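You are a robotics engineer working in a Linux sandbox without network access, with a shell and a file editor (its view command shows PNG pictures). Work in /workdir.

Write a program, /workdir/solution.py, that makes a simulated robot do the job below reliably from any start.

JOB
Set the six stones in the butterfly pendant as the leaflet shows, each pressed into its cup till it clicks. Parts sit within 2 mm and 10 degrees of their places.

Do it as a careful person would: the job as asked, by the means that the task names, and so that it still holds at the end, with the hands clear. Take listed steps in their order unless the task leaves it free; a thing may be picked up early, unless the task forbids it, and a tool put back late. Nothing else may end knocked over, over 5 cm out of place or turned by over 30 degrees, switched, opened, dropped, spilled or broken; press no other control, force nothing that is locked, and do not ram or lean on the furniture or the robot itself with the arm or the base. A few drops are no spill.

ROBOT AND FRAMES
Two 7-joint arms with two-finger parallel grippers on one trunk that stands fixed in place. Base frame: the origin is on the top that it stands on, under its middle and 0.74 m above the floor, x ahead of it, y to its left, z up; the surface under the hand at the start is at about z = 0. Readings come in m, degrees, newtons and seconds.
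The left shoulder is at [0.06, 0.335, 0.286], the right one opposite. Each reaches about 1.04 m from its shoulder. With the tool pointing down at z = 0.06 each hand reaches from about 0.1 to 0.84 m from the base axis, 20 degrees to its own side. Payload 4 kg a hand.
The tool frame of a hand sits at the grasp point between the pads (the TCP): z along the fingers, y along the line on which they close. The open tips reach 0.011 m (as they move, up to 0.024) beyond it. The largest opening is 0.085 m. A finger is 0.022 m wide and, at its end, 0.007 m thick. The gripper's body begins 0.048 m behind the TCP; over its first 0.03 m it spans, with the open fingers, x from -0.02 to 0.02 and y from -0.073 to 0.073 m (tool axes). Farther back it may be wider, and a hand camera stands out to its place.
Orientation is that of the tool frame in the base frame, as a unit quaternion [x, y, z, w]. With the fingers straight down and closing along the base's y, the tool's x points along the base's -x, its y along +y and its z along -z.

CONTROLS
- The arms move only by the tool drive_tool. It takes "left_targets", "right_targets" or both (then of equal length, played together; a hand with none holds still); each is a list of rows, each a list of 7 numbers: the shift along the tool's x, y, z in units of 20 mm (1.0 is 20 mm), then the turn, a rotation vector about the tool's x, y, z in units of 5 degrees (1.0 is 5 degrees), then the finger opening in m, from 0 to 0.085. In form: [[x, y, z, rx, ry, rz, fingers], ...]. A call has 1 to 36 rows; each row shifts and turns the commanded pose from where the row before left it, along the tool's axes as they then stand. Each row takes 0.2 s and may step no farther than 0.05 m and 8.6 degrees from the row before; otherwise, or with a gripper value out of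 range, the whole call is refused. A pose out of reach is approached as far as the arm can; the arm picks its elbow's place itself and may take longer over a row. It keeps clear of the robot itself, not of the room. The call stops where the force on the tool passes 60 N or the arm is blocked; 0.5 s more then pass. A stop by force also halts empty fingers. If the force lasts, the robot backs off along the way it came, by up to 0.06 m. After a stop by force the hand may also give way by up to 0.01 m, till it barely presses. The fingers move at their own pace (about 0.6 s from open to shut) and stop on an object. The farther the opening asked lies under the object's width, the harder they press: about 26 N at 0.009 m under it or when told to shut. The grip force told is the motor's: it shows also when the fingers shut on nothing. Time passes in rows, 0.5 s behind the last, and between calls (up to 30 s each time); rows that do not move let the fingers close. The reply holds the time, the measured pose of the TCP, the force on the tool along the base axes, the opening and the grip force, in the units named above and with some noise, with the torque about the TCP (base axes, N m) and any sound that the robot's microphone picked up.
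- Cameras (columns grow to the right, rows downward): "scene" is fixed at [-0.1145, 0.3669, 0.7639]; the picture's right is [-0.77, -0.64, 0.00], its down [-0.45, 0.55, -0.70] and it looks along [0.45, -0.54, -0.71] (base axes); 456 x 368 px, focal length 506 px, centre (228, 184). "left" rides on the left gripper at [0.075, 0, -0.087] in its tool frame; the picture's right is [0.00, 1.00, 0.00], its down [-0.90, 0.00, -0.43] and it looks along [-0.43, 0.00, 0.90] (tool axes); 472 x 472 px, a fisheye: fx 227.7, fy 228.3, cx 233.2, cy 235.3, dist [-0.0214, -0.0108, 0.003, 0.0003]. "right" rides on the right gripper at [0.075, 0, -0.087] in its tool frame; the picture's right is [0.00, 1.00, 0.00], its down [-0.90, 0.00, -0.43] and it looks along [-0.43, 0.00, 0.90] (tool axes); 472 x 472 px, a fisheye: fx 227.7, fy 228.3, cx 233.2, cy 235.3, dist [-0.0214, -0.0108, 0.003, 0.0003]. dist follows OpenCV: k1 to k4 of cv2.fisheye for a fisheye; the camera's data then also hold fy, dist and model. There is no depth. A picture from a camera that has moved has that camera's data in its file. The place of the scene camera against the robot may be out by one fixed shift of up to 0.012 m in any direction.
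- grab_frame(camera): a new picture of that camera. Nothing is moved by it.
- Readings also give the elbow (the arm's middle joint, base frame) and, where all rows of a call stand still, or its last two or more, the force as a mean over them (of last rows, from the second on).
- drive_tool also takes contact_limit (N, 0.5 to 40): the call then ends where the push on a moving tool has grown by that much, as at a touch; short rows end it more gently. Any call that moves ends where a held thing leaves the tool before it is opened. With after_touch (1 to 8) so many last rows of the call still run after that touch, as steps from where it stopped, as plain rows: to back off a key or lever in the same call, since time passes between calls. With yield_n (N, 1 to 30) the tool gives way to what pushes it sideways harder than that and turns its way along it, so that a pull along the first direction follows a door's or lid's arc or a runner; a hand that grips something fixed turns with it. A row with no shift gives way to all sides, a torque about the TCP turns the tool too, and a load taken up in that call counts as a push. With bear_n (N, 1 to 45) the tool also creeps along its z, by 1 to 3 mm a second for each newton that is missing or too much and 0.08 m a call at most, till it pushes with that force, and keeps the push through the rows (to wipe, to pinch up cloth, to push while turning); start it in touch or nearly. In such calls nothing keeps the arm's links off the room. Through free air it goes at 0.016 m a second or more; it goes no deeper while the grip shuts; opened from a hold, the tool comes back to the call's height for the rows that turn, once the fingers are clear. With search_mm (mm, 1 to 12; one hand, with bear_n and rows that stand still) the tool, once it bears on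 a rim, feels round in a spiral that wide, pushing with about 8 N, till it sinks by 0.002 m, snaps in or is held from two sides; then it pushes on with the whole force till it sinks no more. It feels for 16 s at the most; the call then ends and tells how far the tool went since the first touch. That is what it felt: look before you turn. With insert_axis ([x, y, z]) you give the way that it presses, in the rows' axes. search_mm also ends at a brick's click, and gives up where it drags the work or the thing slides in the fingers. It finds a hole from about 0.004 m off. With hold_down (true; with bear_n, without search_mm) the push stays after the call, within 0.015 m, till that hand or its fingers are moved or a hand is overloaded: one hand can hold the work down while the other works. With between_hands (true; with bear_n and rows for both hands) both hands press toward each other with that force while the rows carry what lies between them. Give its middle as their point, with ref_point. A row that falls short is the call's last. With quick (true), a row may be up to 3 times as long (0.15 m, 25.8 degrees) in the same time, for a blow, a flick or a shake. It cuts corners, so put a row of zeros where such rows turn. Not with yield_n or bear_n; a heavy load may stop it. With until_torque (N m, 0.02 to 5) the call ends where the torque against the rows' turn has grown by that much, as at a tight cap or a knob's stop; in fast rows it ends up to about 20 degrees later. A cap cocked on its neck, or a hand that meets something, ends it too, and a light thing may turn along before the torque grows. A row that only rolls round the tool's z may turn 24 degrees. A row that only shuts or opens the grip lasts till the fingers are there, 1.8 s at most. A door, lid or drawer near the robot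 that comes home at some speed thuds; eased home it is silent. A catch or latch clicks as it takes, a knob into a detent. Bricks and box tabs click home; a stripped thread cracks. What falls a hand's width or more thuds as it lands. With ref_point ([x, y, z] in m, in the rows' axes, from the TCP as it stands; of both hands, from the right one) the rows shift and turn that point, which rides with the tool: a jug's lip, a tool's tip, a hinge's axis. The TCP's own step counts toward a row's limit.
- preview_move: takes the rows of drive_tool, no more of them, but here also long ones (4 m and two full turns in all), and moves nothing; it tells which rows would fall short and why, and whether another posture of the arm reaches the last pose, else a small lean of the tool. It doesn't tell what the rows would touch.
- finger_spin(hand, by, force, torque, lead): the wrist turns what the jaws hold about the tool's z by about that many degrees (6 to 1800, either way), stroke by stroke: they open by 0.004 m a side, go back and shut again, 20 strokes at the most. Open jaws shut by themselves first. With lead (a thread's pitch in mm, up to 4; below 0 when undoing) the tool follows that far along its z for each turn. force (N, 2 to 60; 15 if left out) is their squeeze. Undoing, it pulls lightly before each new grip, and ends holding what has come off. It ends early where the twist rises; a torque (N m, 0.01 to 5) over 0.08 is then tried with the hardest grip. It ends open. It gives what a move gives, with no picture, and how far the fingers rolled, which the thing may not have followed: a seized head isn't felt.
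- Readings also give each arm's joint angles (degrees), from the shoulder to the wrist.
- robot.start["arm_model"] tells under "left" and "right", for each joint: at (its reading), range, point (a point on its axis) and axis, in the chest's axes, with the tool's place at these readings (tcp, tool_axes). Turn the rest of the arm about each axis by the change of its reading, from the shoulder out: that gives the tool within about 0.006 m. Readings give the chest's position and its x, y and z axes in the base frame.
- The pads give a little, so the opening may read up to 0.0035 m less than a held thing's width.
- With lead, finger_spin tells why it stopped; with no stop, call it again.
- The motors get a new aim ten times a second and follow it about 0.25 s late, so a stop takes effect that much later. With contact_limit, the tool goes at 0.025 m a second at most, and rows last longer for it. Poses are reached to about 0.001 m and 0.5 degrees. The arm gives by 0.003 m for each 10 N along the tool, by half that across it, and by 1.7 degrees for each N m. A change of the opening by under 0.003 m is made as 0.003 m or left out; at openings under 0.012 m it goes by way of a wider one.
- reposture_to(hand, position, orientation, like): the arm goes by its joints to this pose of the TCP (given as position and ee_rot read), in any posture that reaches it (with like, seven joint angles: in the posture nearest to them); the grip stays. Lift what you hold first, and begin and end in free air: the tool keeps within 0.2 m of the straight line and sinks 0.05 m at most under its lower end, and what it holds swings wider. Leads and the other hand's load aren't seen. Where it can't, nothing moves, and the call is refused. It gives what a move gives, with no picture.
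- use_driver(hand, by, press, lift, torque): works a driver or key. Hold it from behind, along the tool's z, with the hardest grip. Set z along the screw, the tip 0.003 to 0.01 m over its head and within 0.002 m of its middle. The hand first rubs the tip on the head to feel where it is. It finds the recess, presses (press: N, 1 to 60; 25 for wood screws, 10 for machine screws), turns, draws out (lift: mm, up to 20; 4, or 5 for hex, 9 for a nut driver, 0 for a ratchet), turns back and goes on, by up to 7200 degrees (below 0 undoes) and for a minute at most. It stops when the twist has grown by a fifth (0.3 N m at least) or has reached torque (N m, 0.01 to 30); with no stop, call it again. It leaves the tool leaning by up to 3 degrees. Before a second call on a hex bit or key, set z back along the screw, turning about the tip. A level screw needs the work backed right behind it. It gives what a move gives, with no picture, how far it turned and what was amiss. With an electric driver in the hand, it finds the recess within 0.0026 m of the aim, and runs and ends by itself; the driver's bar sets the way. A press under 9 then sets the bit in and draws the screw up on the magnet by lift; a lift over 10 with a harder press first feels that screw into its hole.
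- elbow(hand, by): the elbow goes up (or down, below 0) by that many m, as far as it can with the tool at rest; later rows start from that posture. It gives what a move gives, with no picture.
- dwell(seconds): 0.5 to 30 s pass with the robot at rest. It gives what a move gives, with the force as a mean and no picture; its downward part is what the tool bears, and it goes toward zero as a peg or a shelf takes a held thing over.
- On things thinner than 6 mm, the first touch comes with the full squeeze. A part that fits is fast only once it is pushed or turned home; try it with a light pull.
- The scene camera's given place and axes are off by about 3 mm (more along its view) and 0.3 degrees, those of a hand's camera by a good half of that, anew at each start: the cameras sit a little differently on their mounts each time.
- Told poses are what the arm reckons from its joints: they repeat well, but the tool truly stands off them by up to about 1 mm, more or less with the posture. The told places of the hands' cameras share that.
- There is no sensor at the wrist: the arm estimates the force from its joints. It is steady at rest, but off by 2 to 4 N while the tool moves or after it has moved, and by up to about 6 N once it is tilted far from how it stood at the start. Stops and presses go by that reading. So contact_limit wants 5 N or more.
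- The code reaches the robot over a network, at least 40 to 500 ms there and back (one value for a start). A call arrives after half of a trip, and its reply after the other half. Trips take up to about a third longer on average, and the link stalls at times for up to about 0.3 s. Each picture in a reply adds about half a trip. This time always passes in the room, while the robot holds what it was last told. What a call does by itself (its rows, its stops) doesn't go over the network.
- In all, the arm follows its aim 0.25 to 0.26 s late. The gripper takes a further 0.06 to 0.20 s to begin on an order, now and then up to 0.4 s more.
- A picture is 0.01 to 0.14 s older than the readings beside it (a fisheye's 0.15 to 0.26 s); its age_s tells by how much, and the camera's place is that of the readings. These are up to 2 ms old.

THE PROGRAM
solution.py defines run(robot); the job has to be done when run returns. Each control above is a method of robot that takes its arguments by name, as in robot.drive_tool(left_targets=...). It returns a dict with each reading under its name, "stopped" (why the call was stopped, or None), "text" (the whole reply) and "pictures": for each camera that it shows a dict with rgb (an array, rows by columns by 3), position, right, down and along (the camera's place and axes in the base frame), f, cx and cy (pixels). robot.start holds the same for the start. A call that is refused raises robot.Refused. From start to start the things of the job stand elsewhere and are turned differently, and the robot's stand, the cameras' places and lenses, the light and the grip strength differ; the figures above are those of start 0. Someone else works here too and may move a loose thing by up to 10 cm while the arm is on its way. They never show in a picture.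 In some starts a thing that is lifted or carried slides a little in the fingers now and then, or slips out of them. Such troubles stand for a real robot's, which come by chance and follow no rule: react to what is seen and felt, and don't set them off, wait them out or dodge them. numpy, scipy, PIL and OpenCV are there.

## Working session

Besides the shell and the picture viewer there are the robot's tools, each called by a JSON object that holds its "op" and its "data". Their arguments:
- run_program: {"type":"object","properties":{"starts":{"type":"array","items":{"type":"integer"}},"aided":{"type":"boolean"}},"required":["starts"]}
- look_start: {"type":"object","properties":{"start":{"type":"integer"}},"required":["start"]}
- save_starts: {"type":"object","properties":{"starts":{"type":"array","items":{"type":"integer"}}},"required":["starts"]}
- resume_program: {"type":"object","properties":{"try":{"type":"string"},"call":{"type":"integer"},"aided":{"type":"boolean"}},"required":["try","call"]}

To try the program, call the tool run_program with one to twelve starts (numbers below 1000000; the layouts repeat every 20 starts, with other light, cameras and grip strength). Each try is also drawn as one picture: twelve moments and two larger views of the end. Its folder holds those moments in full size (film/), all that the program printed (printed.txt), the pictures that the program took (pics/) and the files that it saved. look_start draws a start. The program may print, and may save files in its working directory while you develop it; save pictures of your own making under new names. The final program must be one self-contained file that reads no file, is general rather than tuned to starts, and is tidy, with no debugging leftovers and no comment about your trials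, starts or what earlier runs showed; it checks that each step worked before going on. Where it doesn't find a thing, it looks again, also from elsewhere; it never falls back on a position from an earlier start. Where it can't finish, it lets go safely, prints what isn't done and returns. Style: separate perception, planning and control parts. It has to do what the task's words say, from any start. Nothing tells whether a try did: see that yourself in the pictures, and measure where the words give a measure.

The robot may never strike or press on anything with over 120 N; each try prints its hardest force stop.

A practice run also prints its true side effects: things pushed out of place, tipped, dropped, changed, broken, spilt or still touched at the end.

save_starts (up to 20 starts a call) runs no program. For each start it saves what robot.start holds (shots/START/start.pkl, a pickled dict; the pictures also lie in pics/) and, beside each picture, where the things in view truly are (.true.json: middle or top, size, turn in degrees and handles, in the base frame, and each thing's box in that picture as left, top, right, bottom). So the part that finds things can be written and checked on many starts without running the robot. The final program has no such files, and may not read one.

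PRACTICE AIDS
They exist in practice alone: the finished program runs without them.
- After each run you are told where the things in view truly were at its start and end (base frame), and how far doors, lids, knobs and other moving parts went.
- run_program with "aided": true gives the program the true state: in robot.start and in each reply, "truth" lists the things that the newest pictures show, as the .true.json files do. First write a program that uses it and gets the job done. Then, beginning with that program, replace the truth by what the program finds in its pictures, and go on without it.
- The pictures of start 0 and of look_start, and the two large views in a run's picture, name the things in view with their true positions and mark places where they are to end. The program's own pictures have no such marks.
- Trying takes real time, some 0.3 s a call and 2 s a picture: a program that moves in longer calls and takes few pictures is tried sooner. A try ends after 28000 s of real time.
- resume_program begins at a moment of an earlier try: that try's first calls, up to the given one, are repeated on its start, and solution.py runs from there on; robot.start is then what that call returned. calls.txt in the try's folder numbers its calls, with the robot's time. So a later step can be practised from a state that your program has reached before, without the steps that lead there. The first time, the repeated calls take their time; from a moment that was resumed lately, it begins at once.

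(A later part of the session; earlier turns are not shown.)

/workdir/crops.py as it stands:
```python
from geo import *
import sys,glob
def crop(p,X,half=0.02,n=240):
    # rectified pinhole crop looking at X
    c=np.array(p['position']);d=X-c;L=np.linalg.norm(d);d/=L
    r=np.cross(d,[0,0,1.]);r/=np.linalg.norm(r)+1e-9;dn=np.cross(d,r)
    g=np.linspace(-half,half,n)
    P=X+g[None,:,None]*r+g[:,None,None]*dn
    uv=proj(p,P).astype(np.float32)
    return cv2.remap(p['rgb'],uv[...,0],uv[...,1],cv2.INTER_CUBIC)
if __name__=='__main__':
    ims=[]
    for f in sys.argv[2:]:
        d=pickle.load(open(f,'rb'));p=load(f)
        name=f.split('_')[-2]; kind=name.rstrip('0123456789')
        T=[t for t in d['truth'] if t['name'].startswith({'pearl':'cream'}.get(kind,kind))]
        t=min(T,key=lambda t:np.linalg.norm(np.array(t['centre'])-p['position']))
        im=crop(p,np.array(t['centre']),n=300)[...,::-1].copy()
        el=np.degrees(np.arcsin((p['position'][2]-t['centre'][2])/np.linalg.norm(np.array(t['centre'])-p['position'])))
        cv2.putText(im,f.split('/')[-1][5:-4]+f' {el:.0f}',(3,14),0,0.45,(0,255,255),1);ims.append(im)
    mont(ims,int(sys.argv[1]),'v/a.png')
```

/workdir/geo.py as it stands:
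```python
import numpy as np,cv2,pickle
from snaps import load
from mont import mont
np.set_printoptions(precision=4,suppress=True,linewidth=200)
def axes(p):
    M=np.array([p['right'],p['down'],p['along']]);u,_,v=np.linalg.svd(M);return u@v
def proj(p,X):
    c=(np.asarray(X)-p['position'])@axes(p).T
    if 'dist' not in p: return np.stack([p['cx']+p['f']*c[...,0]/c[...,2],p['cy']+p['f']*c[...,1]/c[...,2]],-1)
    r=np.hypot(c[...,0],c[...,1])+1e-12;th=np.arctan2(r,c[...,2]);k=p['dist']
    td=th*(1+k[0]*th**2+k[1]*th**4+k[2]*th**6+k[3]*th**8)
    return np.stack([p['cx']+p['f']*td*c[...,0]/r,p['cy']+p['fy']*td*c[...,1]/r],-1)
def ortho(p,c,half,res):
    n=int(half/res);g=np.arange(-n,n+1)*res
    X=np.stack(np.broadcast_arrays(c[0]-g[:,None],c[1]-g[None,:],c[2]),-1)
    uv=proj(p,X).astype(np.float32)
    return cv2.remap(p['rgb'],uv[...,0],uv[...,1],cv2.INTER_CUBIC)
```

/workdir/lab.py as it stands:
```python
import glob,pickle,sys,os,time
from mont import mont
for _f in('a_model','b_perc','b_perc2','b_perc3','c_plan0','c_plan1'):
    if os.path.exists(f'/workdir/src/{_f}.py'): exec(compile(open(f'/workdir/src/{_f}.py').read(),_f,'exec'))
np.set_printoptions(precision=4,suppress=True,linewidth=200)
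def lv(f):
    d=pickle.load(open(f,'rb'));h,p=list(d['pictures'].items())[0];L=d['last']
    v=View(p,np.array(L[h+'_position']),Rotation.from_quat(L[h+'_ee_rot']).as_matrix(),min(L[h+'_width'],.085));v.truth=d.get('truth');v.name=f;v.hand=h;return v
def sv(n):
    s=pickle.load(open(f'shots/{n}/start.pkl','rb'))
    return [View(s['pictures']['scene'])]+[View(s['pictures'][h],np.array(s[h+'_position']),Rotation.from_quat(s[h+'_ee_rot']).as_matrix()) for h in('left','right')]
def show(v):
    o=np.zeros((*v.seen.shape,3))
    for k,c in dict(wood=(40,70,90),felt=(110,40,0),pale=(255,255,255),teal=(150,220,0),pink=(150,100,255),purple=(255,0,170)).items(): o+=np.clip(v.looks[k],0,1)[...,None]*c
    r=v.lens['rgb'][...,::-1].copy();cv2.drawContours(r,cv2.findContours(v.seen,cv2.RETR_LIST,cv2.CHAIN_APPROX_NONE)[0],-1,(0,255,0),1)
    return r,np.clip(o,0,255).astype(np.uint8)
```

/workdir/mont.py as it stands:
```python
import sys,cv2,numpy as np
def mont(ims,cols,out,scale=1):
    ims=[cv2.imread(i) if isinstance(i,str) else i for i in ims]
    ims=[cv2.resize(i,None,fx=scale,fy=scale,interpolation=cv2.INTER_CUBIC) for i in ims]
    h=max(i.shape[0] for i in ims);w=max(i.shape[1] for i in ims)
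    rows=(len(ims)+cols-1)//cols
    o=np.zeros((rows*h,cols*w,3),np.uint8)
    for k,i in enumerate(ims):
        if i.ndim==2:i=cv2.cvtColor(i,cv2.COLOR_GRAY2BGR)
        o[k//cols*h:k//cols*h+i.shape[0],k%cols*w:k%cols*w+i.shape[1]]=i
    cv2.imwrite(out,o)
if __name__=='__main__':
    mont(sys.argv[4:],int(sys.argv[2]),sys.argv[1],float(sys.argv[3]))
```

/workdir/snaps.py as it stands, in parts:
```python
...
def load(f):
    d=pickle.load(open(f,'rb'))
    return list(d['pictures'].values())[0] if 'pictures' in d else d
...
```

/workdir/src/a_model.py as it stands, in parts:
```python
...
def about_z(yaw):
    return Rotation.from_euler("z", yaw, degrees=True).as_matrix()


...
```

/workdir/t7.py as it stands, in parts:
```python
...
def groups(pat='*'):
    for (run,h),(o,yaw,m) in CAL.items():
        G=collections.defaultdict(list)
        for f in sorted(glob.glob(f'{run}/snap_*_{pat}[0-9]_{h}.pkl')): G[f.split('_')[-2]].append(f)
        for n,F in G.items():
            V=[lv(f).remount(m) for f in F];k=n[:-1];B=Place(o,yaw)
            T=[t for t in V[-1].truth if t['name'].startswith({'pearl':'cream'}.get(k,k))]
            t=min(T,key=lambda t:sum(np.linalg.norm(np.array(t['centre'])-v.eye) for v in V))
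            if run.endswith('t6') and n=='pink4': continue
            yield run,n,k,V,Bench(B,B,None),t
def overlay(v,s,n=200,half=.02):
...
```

```bash
cd /workdir && tail -n +71 runs/006_start3/printed.txt | cut -c1-170 | grep -v '^   z' | tail -60; sed -n 1,60p runs/008_start4/printed.txt | cut -c1-200 | head -12
```

```text
move right [ 0.3008 -0.0147  0.058 ] err [ 0.4 -0.2  2.3] [0.  0.  0.2] w 0.0121 27.9 F [-1.1, -1.5, 6.9] t 59.3
move right [ 0.3008 -0.0147  0.057 ] err [0.6 0.1 3.3] [ 0.1 -0.1  0.2] w 0.0121 28.3 F [-0.9, -1.4, 7.1] t 60.4
move right [ 0.3008 -0.0147  0.056 ] err [0.7 0.3 4.3] [ 0.1 -0.1  0.2] w 0.0121 27.9 F [-0.7, -1.2, 9.0] t 61.5
move right [ 0.3015 -0.0144  0.0593] err [0.2 0.4 1.1] [-0.1  0.1 -0.3] w 0.0121 27.6 F [-1.8, -0.8, 12.3] t 62.6
move right [ 0.3015 -0.0144  0.0583] err [0.2 0.5 2.1] [-0.1  0.1 -0.3] w 0.0121 28.0 F [-2.1, -1.4, 14.5] t 63.6
  >> ['heard: snap']
move right [ 0.3015 -0.0144  0.0573] err [-0.1  0.4  2.1] [-0.1  0.1 -0.3] w 0.0121 28.1 F [-2.4, -2.2, 15.6] t 64.7
move right [ 0.3015 -0.0144  0.0563] err [-0.1  0.4  3.1] [-0.1  0.1 -0.3] w 0.0121 28.4 F [-2.3, -2.1, 17.4] t 65.8
move right [ 0.3015 -0.0144  0.0553] err [-0.1  0.4  4.1] [-0.1  0.1 -0.3] w 0.0121 27.9 F [-2.7, -2.5, 19.7] t 66.8
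move right [ 0.3014 -0.014   0.0584] err [ 0.  -0.1  0.3] [ 0.1 -0.1  0.2] w 0.0121 28.5 F [-1.8, -4.1, 20.4] t 67.9
move right [ 0.3014 -0.014   0.0574] err [ 0.3 -0.1  0.1] [ 0.1 -0.1  0.2] w 0.0121 28.0 F [-2.0, -4.5, 20.8] t 69.0
move right [ 0.3017 -0.0141  0.0575] err [ 0.1  0.7 -0.9] [ 0.1 -0.3  0.3] w 0.0179 0.1 F [-1.4, -2.2, 18.2] t 72.4
move right [ 0.301 -0.015  0.09 ] err [-0.1 -0.5 -8.2] [-0.1 -0.2  0.3] w 0.0175 0.1 F [-0.9, -1.6, -2.7] t 73.6
[('cream pearl stone', [0.301, -0.014, 0.036], 0, [0.03, 0.042])]
move right [0.211 0.134 0.08 ] err [ 0.4  0.1 -0.3] [-0.1  0.2 -0.3] w 0.0316 0.1 F [-0.5, -1.4, -1.3] t 76.2
move right [0.211  0.134  0.0405] err [ 0.2 -0.3 -0.4] [ 0.   0.2 -0.2] w 0.0316 0.0 F [-0.1, 0.0, 0.0] t 77.5
move right [0.2108 0.1342 0.0408] err [ 0.4 -0.5 -0.6] [ 0.1  0.2 -0.2] w 0.0316 0.0 F [-0.4, -0.1, 0.0] t 78.6
move right [0.2107 0.1345 0.0411] err [ 0.3  0.5 -0.6] [ 0.1  0.2 -0.2] w 0.0316 0.2 F [-0.3, -0.7, 0.0] t 79.7
move right [0.2107 0.1337 0.0411] err [0.1 0.  0. ] [ 0.1  0.2 -0.2] w 0.0316 0.2 F [0.8, 0.1, -1.3] t 80.7
move right [0.2107 0.1337 0.0411] err [ 0.   0.2 -0.5] [ 0.1  0.2 -0.2] w 0.0179 27.3 F [0.5, 0.2, -1.3] t 82.2
GRIP at [0.2107 0.1339 0.0406]
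move right [0.211 0.134 0.09 ] err [ 0.4 -0.1  0. ] [ 0.1  0.2 -0.3] w 0.0179 27.8 F [1.3, -0.9, -1.5] t 83.5
move right [0.2642 0.008  0.09  ] err [ 0.4 -0.1  0.4] [ 0.4  0.3 -0.2] w 0.0179 27.2 F [-1.0, 0.0, -1.6] t 86.1
move right [0.2642 0.008  0.0645] err [ 0.  -0.2 -0.4] [-0.1  0.3 -0.6] w 0.0179 27.5 F [0.3, -1.2, 1.0] t 87.2
move right [0.2642 0.0082 0.0648] err [-0.2 -0.6 -0.6] [-0.1  0.3 -0.5] w 0.0179 27.7 F [0.0, -1.7, 1.2] t 88.3
move right [0.2644 0.0085 0.0651] err [ 0.3 -0.2 -0.9] [ 0.   0.4 -0.5] w 0.0179 27.7 F [-0.2, -0.1, 0.5] t 89.4
move right [0.264  0.0082 0.0653] err [ 0.3 -0.1 -1. ] [-0.1  0.3 -0.5] w 0.0179 27.9 F [0.2, -0.2, -0.1] t 90.4
  >> ["stopped in row 4 (right hand): the force on the tool changed by as much as was asked; the commanded pose now lies on the row's line, as far along as the tool got"]
move right [0.264  0.0082 0.0613] err [-0.3 -0.  -0.2] [-0.1  0.3 -0.5] w 0.0179 28.0 F [-0.5, -0.6, 2.2] t 93.0
  >> ['the right tool went since the first touch: [-0.0008, 0.0015, -0.0001]']
move right [0.2637 0.0082 0.0611] err [-0.9  1.8 -0.5] [ 0.1  0.2 -0.3] w 0.0179 28.6 F [-6.1, 1.8, 5.6] t 110.5
move right [0.2628 0.01   0.0606] err [ 3.8 -2.  -2.5] [-0.3 -0.2  0.2] w 0.0238 0.4 F [-0.7, -0.1, -0.5] t 113.1
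move right [0.2642 0.008  0.09  ] err [-0.3 -0.3  0.4] [0.3 0.1 0.1] w 0.0238 0.0 F [0.9, -1.9, -1.6] t 114.3
[('pink wing stone', [0.263, 0.01, 0.037], 0, [0.031, 0.043]), ('pink wing stone', [0.246, -0.22, 0.017], 0, [0.011, 0.022])]
move right [ 0.353 -0.104  0.08 ] err [0.3 0.4 0.2] [ 0.3 -0.1  0.5] w 0.0374 0.0 F [-1.0, -0.3, -1.4] t 117.6
move right [ 0.353  -0.104   0.0405] err [ 0.2  0.  -0.6] [0.1 0.  0.3] w 0.0374 0.1 F [0.0, -1.8, 0.7] t 118.8
move right [ 0.3528 -0.104   0.041 ] err [ 0.6  0.1 -0.5] [ 0.2 -0.1  0.3] w 0.0374 0.1 F [0.0, -1.9, 0.3] t 119.9
move right [ 0.3525 -0.1041  0.041 ] err [ 0.3  1.1 -0.7] [ 0.2 -0.1  0.3] w 0.0374 0.1 F [-0.2, -2.3, 0.8] t 121.0
move right [ 0.3527 -0.1049  0.0411] err [ 0.2  0.1 -0.9] [ 0.2 -0.1  0.3] w 0.0374 0.0 F [-0.2, -1.1, 0.6] t 122.0
move right [ 0.3527 -0.1049  0.0411] err [ 0.2  0.1 -0.7] [ 0.2 -0.1  0.3] w 0.0242 38.2 F [-0.1, -0.9, 0.8] t 124.0
GRIP at [ 0.3529 -0.1048  0.0404]
move right [ 0.353 -0.104  0.09 ] err [ 0.  -0.2  0.4] [ 0.2 -0.1  0.3] w 0.0242 38.5 F [0.0, -2.0, -2.2] t 125.3
move right [ 0.2955 -0.041   0.09  ] err [ 0.  -0.1 -0.3] [ 0.2 -0.1  0. ] w 0.0242 37.6 F [-0.1, 0.0, -1.1] t 127.8
move right [ 0.2955 -0.041   0.0645] err [ 0.2 -0.1  0.1] [ 0.2 -0.1  0.5] w 0.0242 38.7 F [0.3, -1.6, -0.4] t 128.8
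  >> ["stopped in row 4 (right hand): the force on the tool changed by as much as was asked; the commanded pose now lies on the row's line, as far along as the tool got"]
move right [ 0.2955 -0.041   0.0605] err [ 0.2 -0.   2. ] [0.3 0.  0.5] w 0.0242 38.1 F [0.3, -1.9, 0.2] t 131.3
  >> ['the right tool went since the first touch: [-0.0041, -0.0026, -0.0036]', 'heard: snap', 'stopped in row 3 (right hand): it sank and bears again, or is held from tw
move right [ 0.2957 -0.041   0.0625] err [-3.9 -2.7 -3.8] [ 0.  -0.3 -0.7] w 0.0242 38.6 F [-0.3, -0.6, 0.1] t 142.2
move right [ 0.2918 -0.0437  0.0587] err [ 0.   0.2 -0.1] [ 0.  -0.3 -0.3] w 0.0304 0.0 F [0.0, -1.4, -0.4] t 144.3
move right [ 0.2955 -0.041   0.09  ] err [-0.2  1.1  0.3] [-0.1 -0.1 -0.3] w 0.0304 0.0 F [0.4, -0.1, -1.4] t 145.6
[('teal wing stone', [0.291, -0.044, 0.036], 0, [0.03, 0.042]), ('teal wing stone', [0.344, 0.075, 0.017], 0, [0.011, 0.022])]
```

```bash
cd /workdir && sed -i 's/Bench(B,B,None)/Bench(B,Place(o+[.13,0,0],0.))/' t7.py && python3 t7.py 2>&1 | cut -c1-200
```

```text
_start6 purple0 true 0 -150.0 | fit 0 0 -151 [-0.1 -0.2 -0.5] 177 [(180, -132), (90, 65), (0, 177)] 0.3
_start6 teal3 true 180 59.0 | fit 180 0 0 [ 0.5 -0.9 -0.5] 221 [(0, -161), (90, -73), (180, 221)] 0.3
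_start6 pearl1 true 90 -90.0 | fit 0 0 180 [-0.8  0.3 -0.5] 81 [(180, 28), (0, 81), (90, 79)] 0.1
_start6 teal2 true 0 -123.0 | fit 0 0 180 [-0.5  0.4 -0.5] 374 [(180, -230), (90, 86), (0, 374)] 0.2
_start6 pink5 true 0 -66.0 | fit 0 0 180 [ 0.2  0.1 -0.5] 182 [(180, -137), (90, 59), (0, 182)] 0.1
start13 pearl1 true 0 151.0 | fit 0 0 180 [-0.1  0.4 -0.5] 112 [(180, 15), (90, 72), (0, 112)] 0.1
start13 purple0 true 90 -83.0 | fit 90 8 165 [-0.7 -0.7  0. ] 154 [(180, -9), (0, -1), (90, 154)] 0.3
start14 pearl1 true 0 -87.0 | fit 0 0 180 [ 1.2  0.5 -0.5] 76 [(180, 14), (90, 57), (0, 76)] 0.1
start14 teal3 true 53 -112.0 | fit 56 -1 83 [0.  1.4 0.3] 337 [(0, 204), (0, 262), (56, 337)] 0.5
start15 pearl1 true 0 -90.0 | fit 0 0 180 [-0.1  0.5 -0.5] 139 [(180, 65), (90, 108), (0, 139)] 0.1
start15 pink4 true 60 -135.0 | fit 60 161 -117 [ 0.2 -0.2  0.1] 129 [(0, 8), (90, 74), (60, 129)] 0.4
start17 pearl1 true 0 -128.0 | fit 0 0 180 [ 2.1  0.2 -0.5] 86 [(180, 19), (90, 63), (0, 86)] 0.1
start17 teal2 true 180 141.0 | fit 180 0 0 [ 0.6  0.2 -0.5] 221 [(0, -107), (90, -104), (180, 221)] 0.3
start18 pearl1 true 90 99.0 | fit 90 6 144 [-0.  1.  0.] 66 [(180, 16), (0, 65), (90, 66)] 0.1
_start4 pearl1 true 0 -84.0 | fit 0 0 180 [ 0.7  0.2 -0.5] 90 [(180, 71), (90, 88), (0, 90)] 0.1
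_start4 teal2 true 39 54.0 | fit 42 -1 89 [ 0.1  0.1 -1. ] 289 [(0, 114), (0, 189), (42, 289)] 0.5
_start4 teal3 true 35 178.0 | fit 38 2 107 [-0.5  0.2 -0.2] 294 [(0, 121), (0, 201), (38, 294)] 0.6
_start4 pink4 true 54 71.0 | fit 54 89 170 [-0.  -0.2  0.3] 189 [(90, 112), (0, 117), (54, 189)] 0.5
_start4 pink5 true 0 -146.0 | fit 0 0 180 [-0.1  0.  -0.5] 207 [(180, -140), (90, 67), (0, 207)] 0.2
```

```bash
cd /workdir && python3 t7.py pearl >/dev/null 2>&1; python3 crops.py 6 $(ls runs/00[78]*/snap_*pearl*.pkl); ls runs/00[78]*/snap_*pearl*.pkl | cut -d/ -f2 | uniq -c
```

```text
      3 007_start6
      3 008_start13
      3 008_start14
      3 008_start15
      3 008_start17
      3 008_start18
      3 008_start4
```

View /workdir/v/a.png

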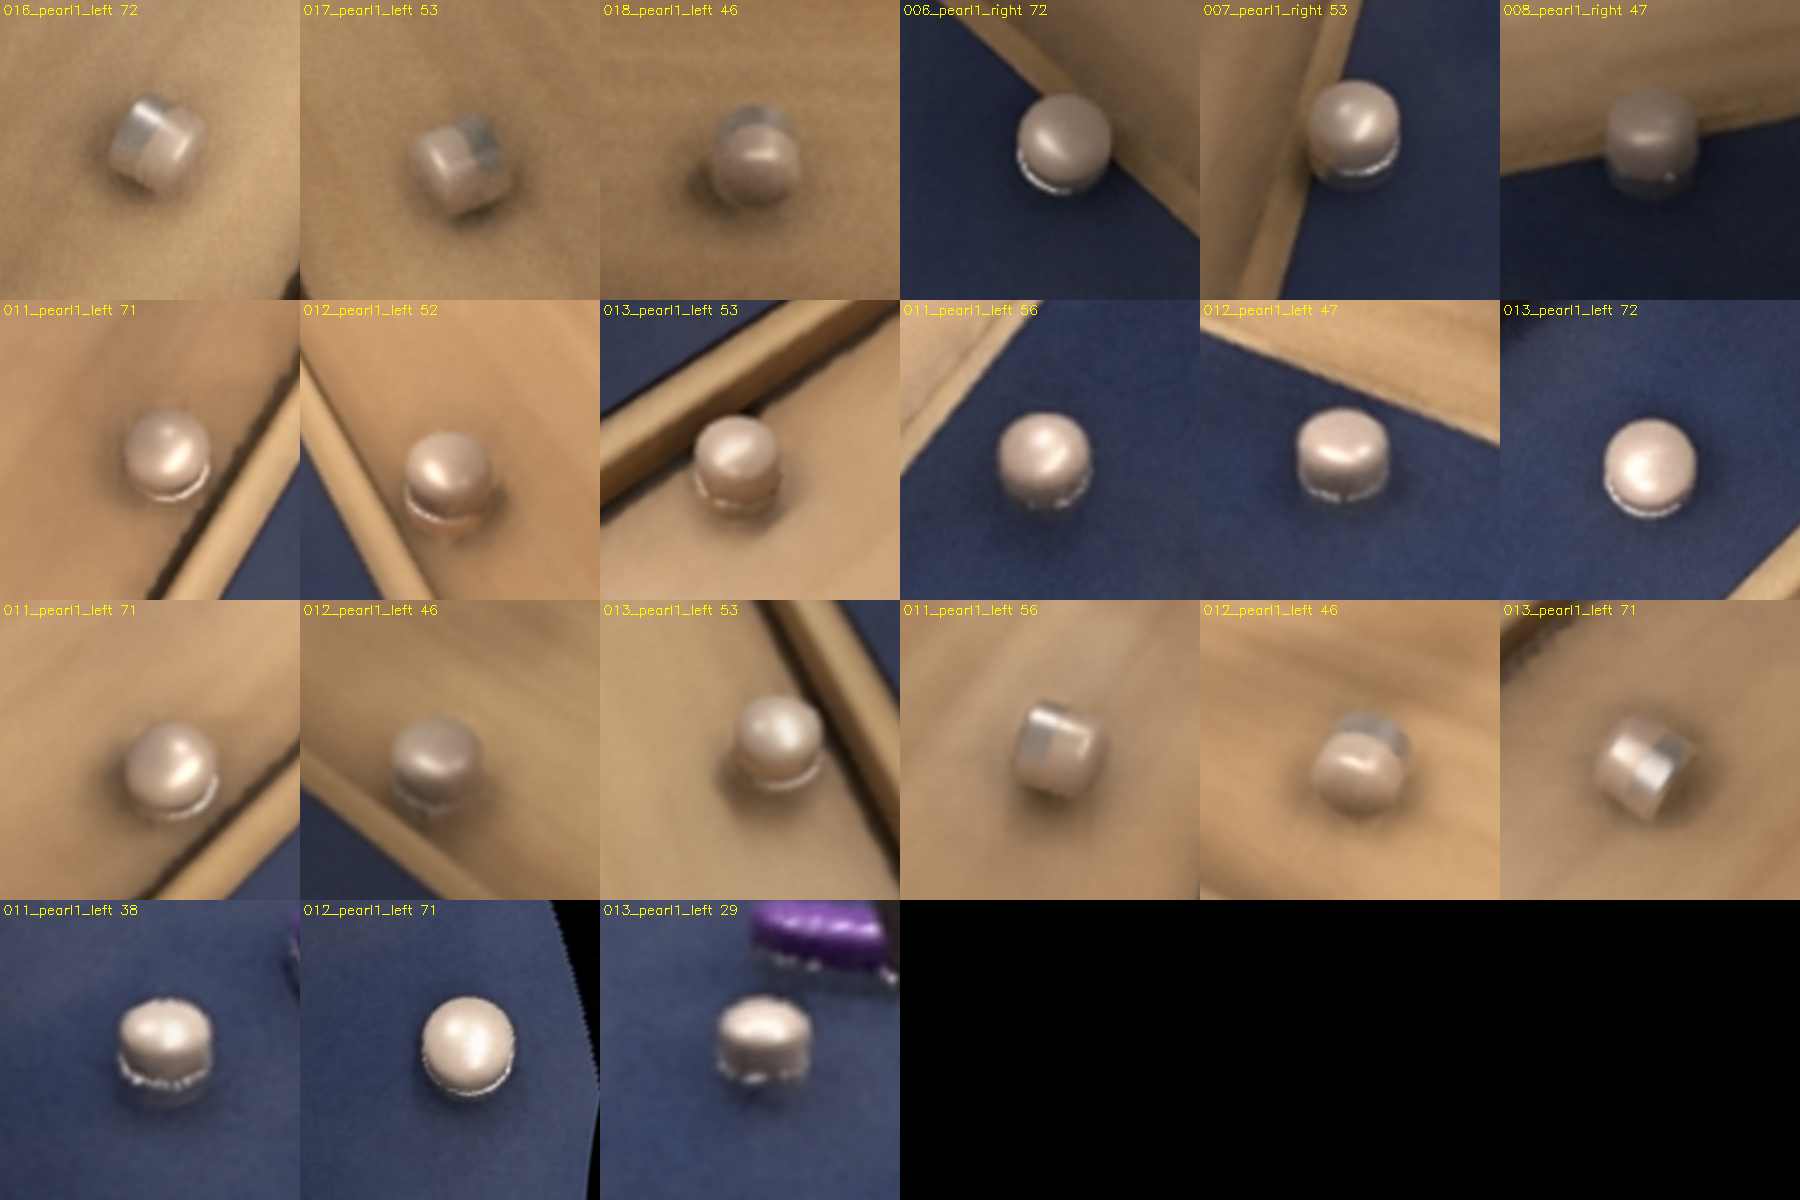

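```bash
cd /workdir && cat > t11.py <<'E'
from lab import *
import json
for n in range(20):
    T=[]
    for c in('scene','left','right'): T+=json.load(open(f'shots/{n}/pics/000_{c}.true.json'))['things']
    b=[t for t in T if 'blue proj' in t['name']][0];l=[t for t in T if 'leaflet' in t['name']][0]
    Lt=np.array(l['centre'])-about_z(l['yaw']+90)@[.0965,0,0]
    s=pickle.load(open(f'shots/{n}/start.pkl','rb'))
    print(n,b['centre'][:2],b['yaw'],((Lt-b['centre'])[:2]*1000).round(),l['yaw']+90,np.round(s['left_position'],2),np.round(s['right_position'],2))
ims=[]
for f in sorted(glob.glob('runs/006*/snap*over.pkl')+glob.glob('runs/006*/snap*after.pkl')):
    v=lv(f);ims.append(show(v)[0][60:340,90:380])
mont(ims,4,'v/a.png',1.6)
E
python3 t11.py
```

```text
0 [0.28, -0.015] -90.0 [156. -10.] 6.0 [0.34 0.15 0.3 ] [ 0.47 -0.27  0.24]
1 [0.23, 0.035] -90.0 [147. -65.] 8.0 [0.3  0.23 0.28] [ 0.37 -0.06  0.24]
2 [0.33, 0.035] -90.0 [140. -11.] 2.0 [0.33 0.18 0.37] [ 0.36 -0.1   0.33]
3 [0.28, -0.015] -90.0 [ 155. -102.] 8.0 [0.44 0.12 0.24] [ 0.33 -0.18  0.32]
4 [0.33, 0.085] -90.0 [171. -86.] 7.0 [0.36 0.51 0.37] [0.37 0.05 0.24]
5 [0.28, -0.015] -90.0 [161. -68.] -7.0 [0.31 0.22 0.33] [ 0.44 -0.14  0.24]
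6 [0.33, -0.065] -90.0 [155. -78.] 3.0 [0.44 0.14 0.28] [ 0.48 -0.26  0.26]
7 [0.28, -0.115] -90.0 [172.  -4.] 4.0 [0.44 0.13 0.24] [ 0.46 -0.28  0.29]
8 [0.33, 0.085] -90.0 [157.  11.] 6.0 [0.41 0.35 0.28] [ 0.46 -0.03  0.24]
9 [0.33, 0.035] -90.0 [169.  67.] -5.0 [0.36 0.11 0.37] [ 0.34 -0.15  0.37]
10 [0.23, 0.085] -90.0 [150.  31.] -2.0 [0.39 0.49 0.29] [0.37 0.05 0.24]
11 [0.33, 0.035] -90.0 [167.  42.] 3.0 [0.54 0.3  0.24] [ 0.37 -0.09  0.34]
12 [0.28, -0.065] -90.0 [159. -25.] 3.0 [0.38 0.03 0.27] [ 0.55 -0.45  0.24]
13 [0.23, 0.085] -90.0 [167.  13.] -9.0 [0.4  0.37 0.27] [ 0.37 -0.07  0.24]
14 [0.33, -0.065] -90.0 [171. -27.] 8.0 [0.36 0.1  0.35] [ 0.37 -0.27  0.35]
15 [0.23, -0.065] -90.0 [150.  12.] 7.0 [ 0.38 -0.02  0.24] [ 0.28 -0.26  0.37]
16 [0.28, 0.035] -90.0 [165. -55.] -1.0 [0.45 0.11 0.24] [ 0.49 -0.24  0.24]
17 [0.28, 0.035] -90.0 [165.  58.] 4.0 [0.31 0.34 0.36] [ 0.38 -0.01  0.24]
18 [0.28, -0.015] -90.0 [168. -68.] 7.0 [0.5  0.32 0.24] [ 0.44 -0.13  0.27]
19 [0.28, 0.035] -90.0 [ 147. -100.] -3.0 [0.31 0.21 0.35] [ 0.37 -0.06  0.27]
```

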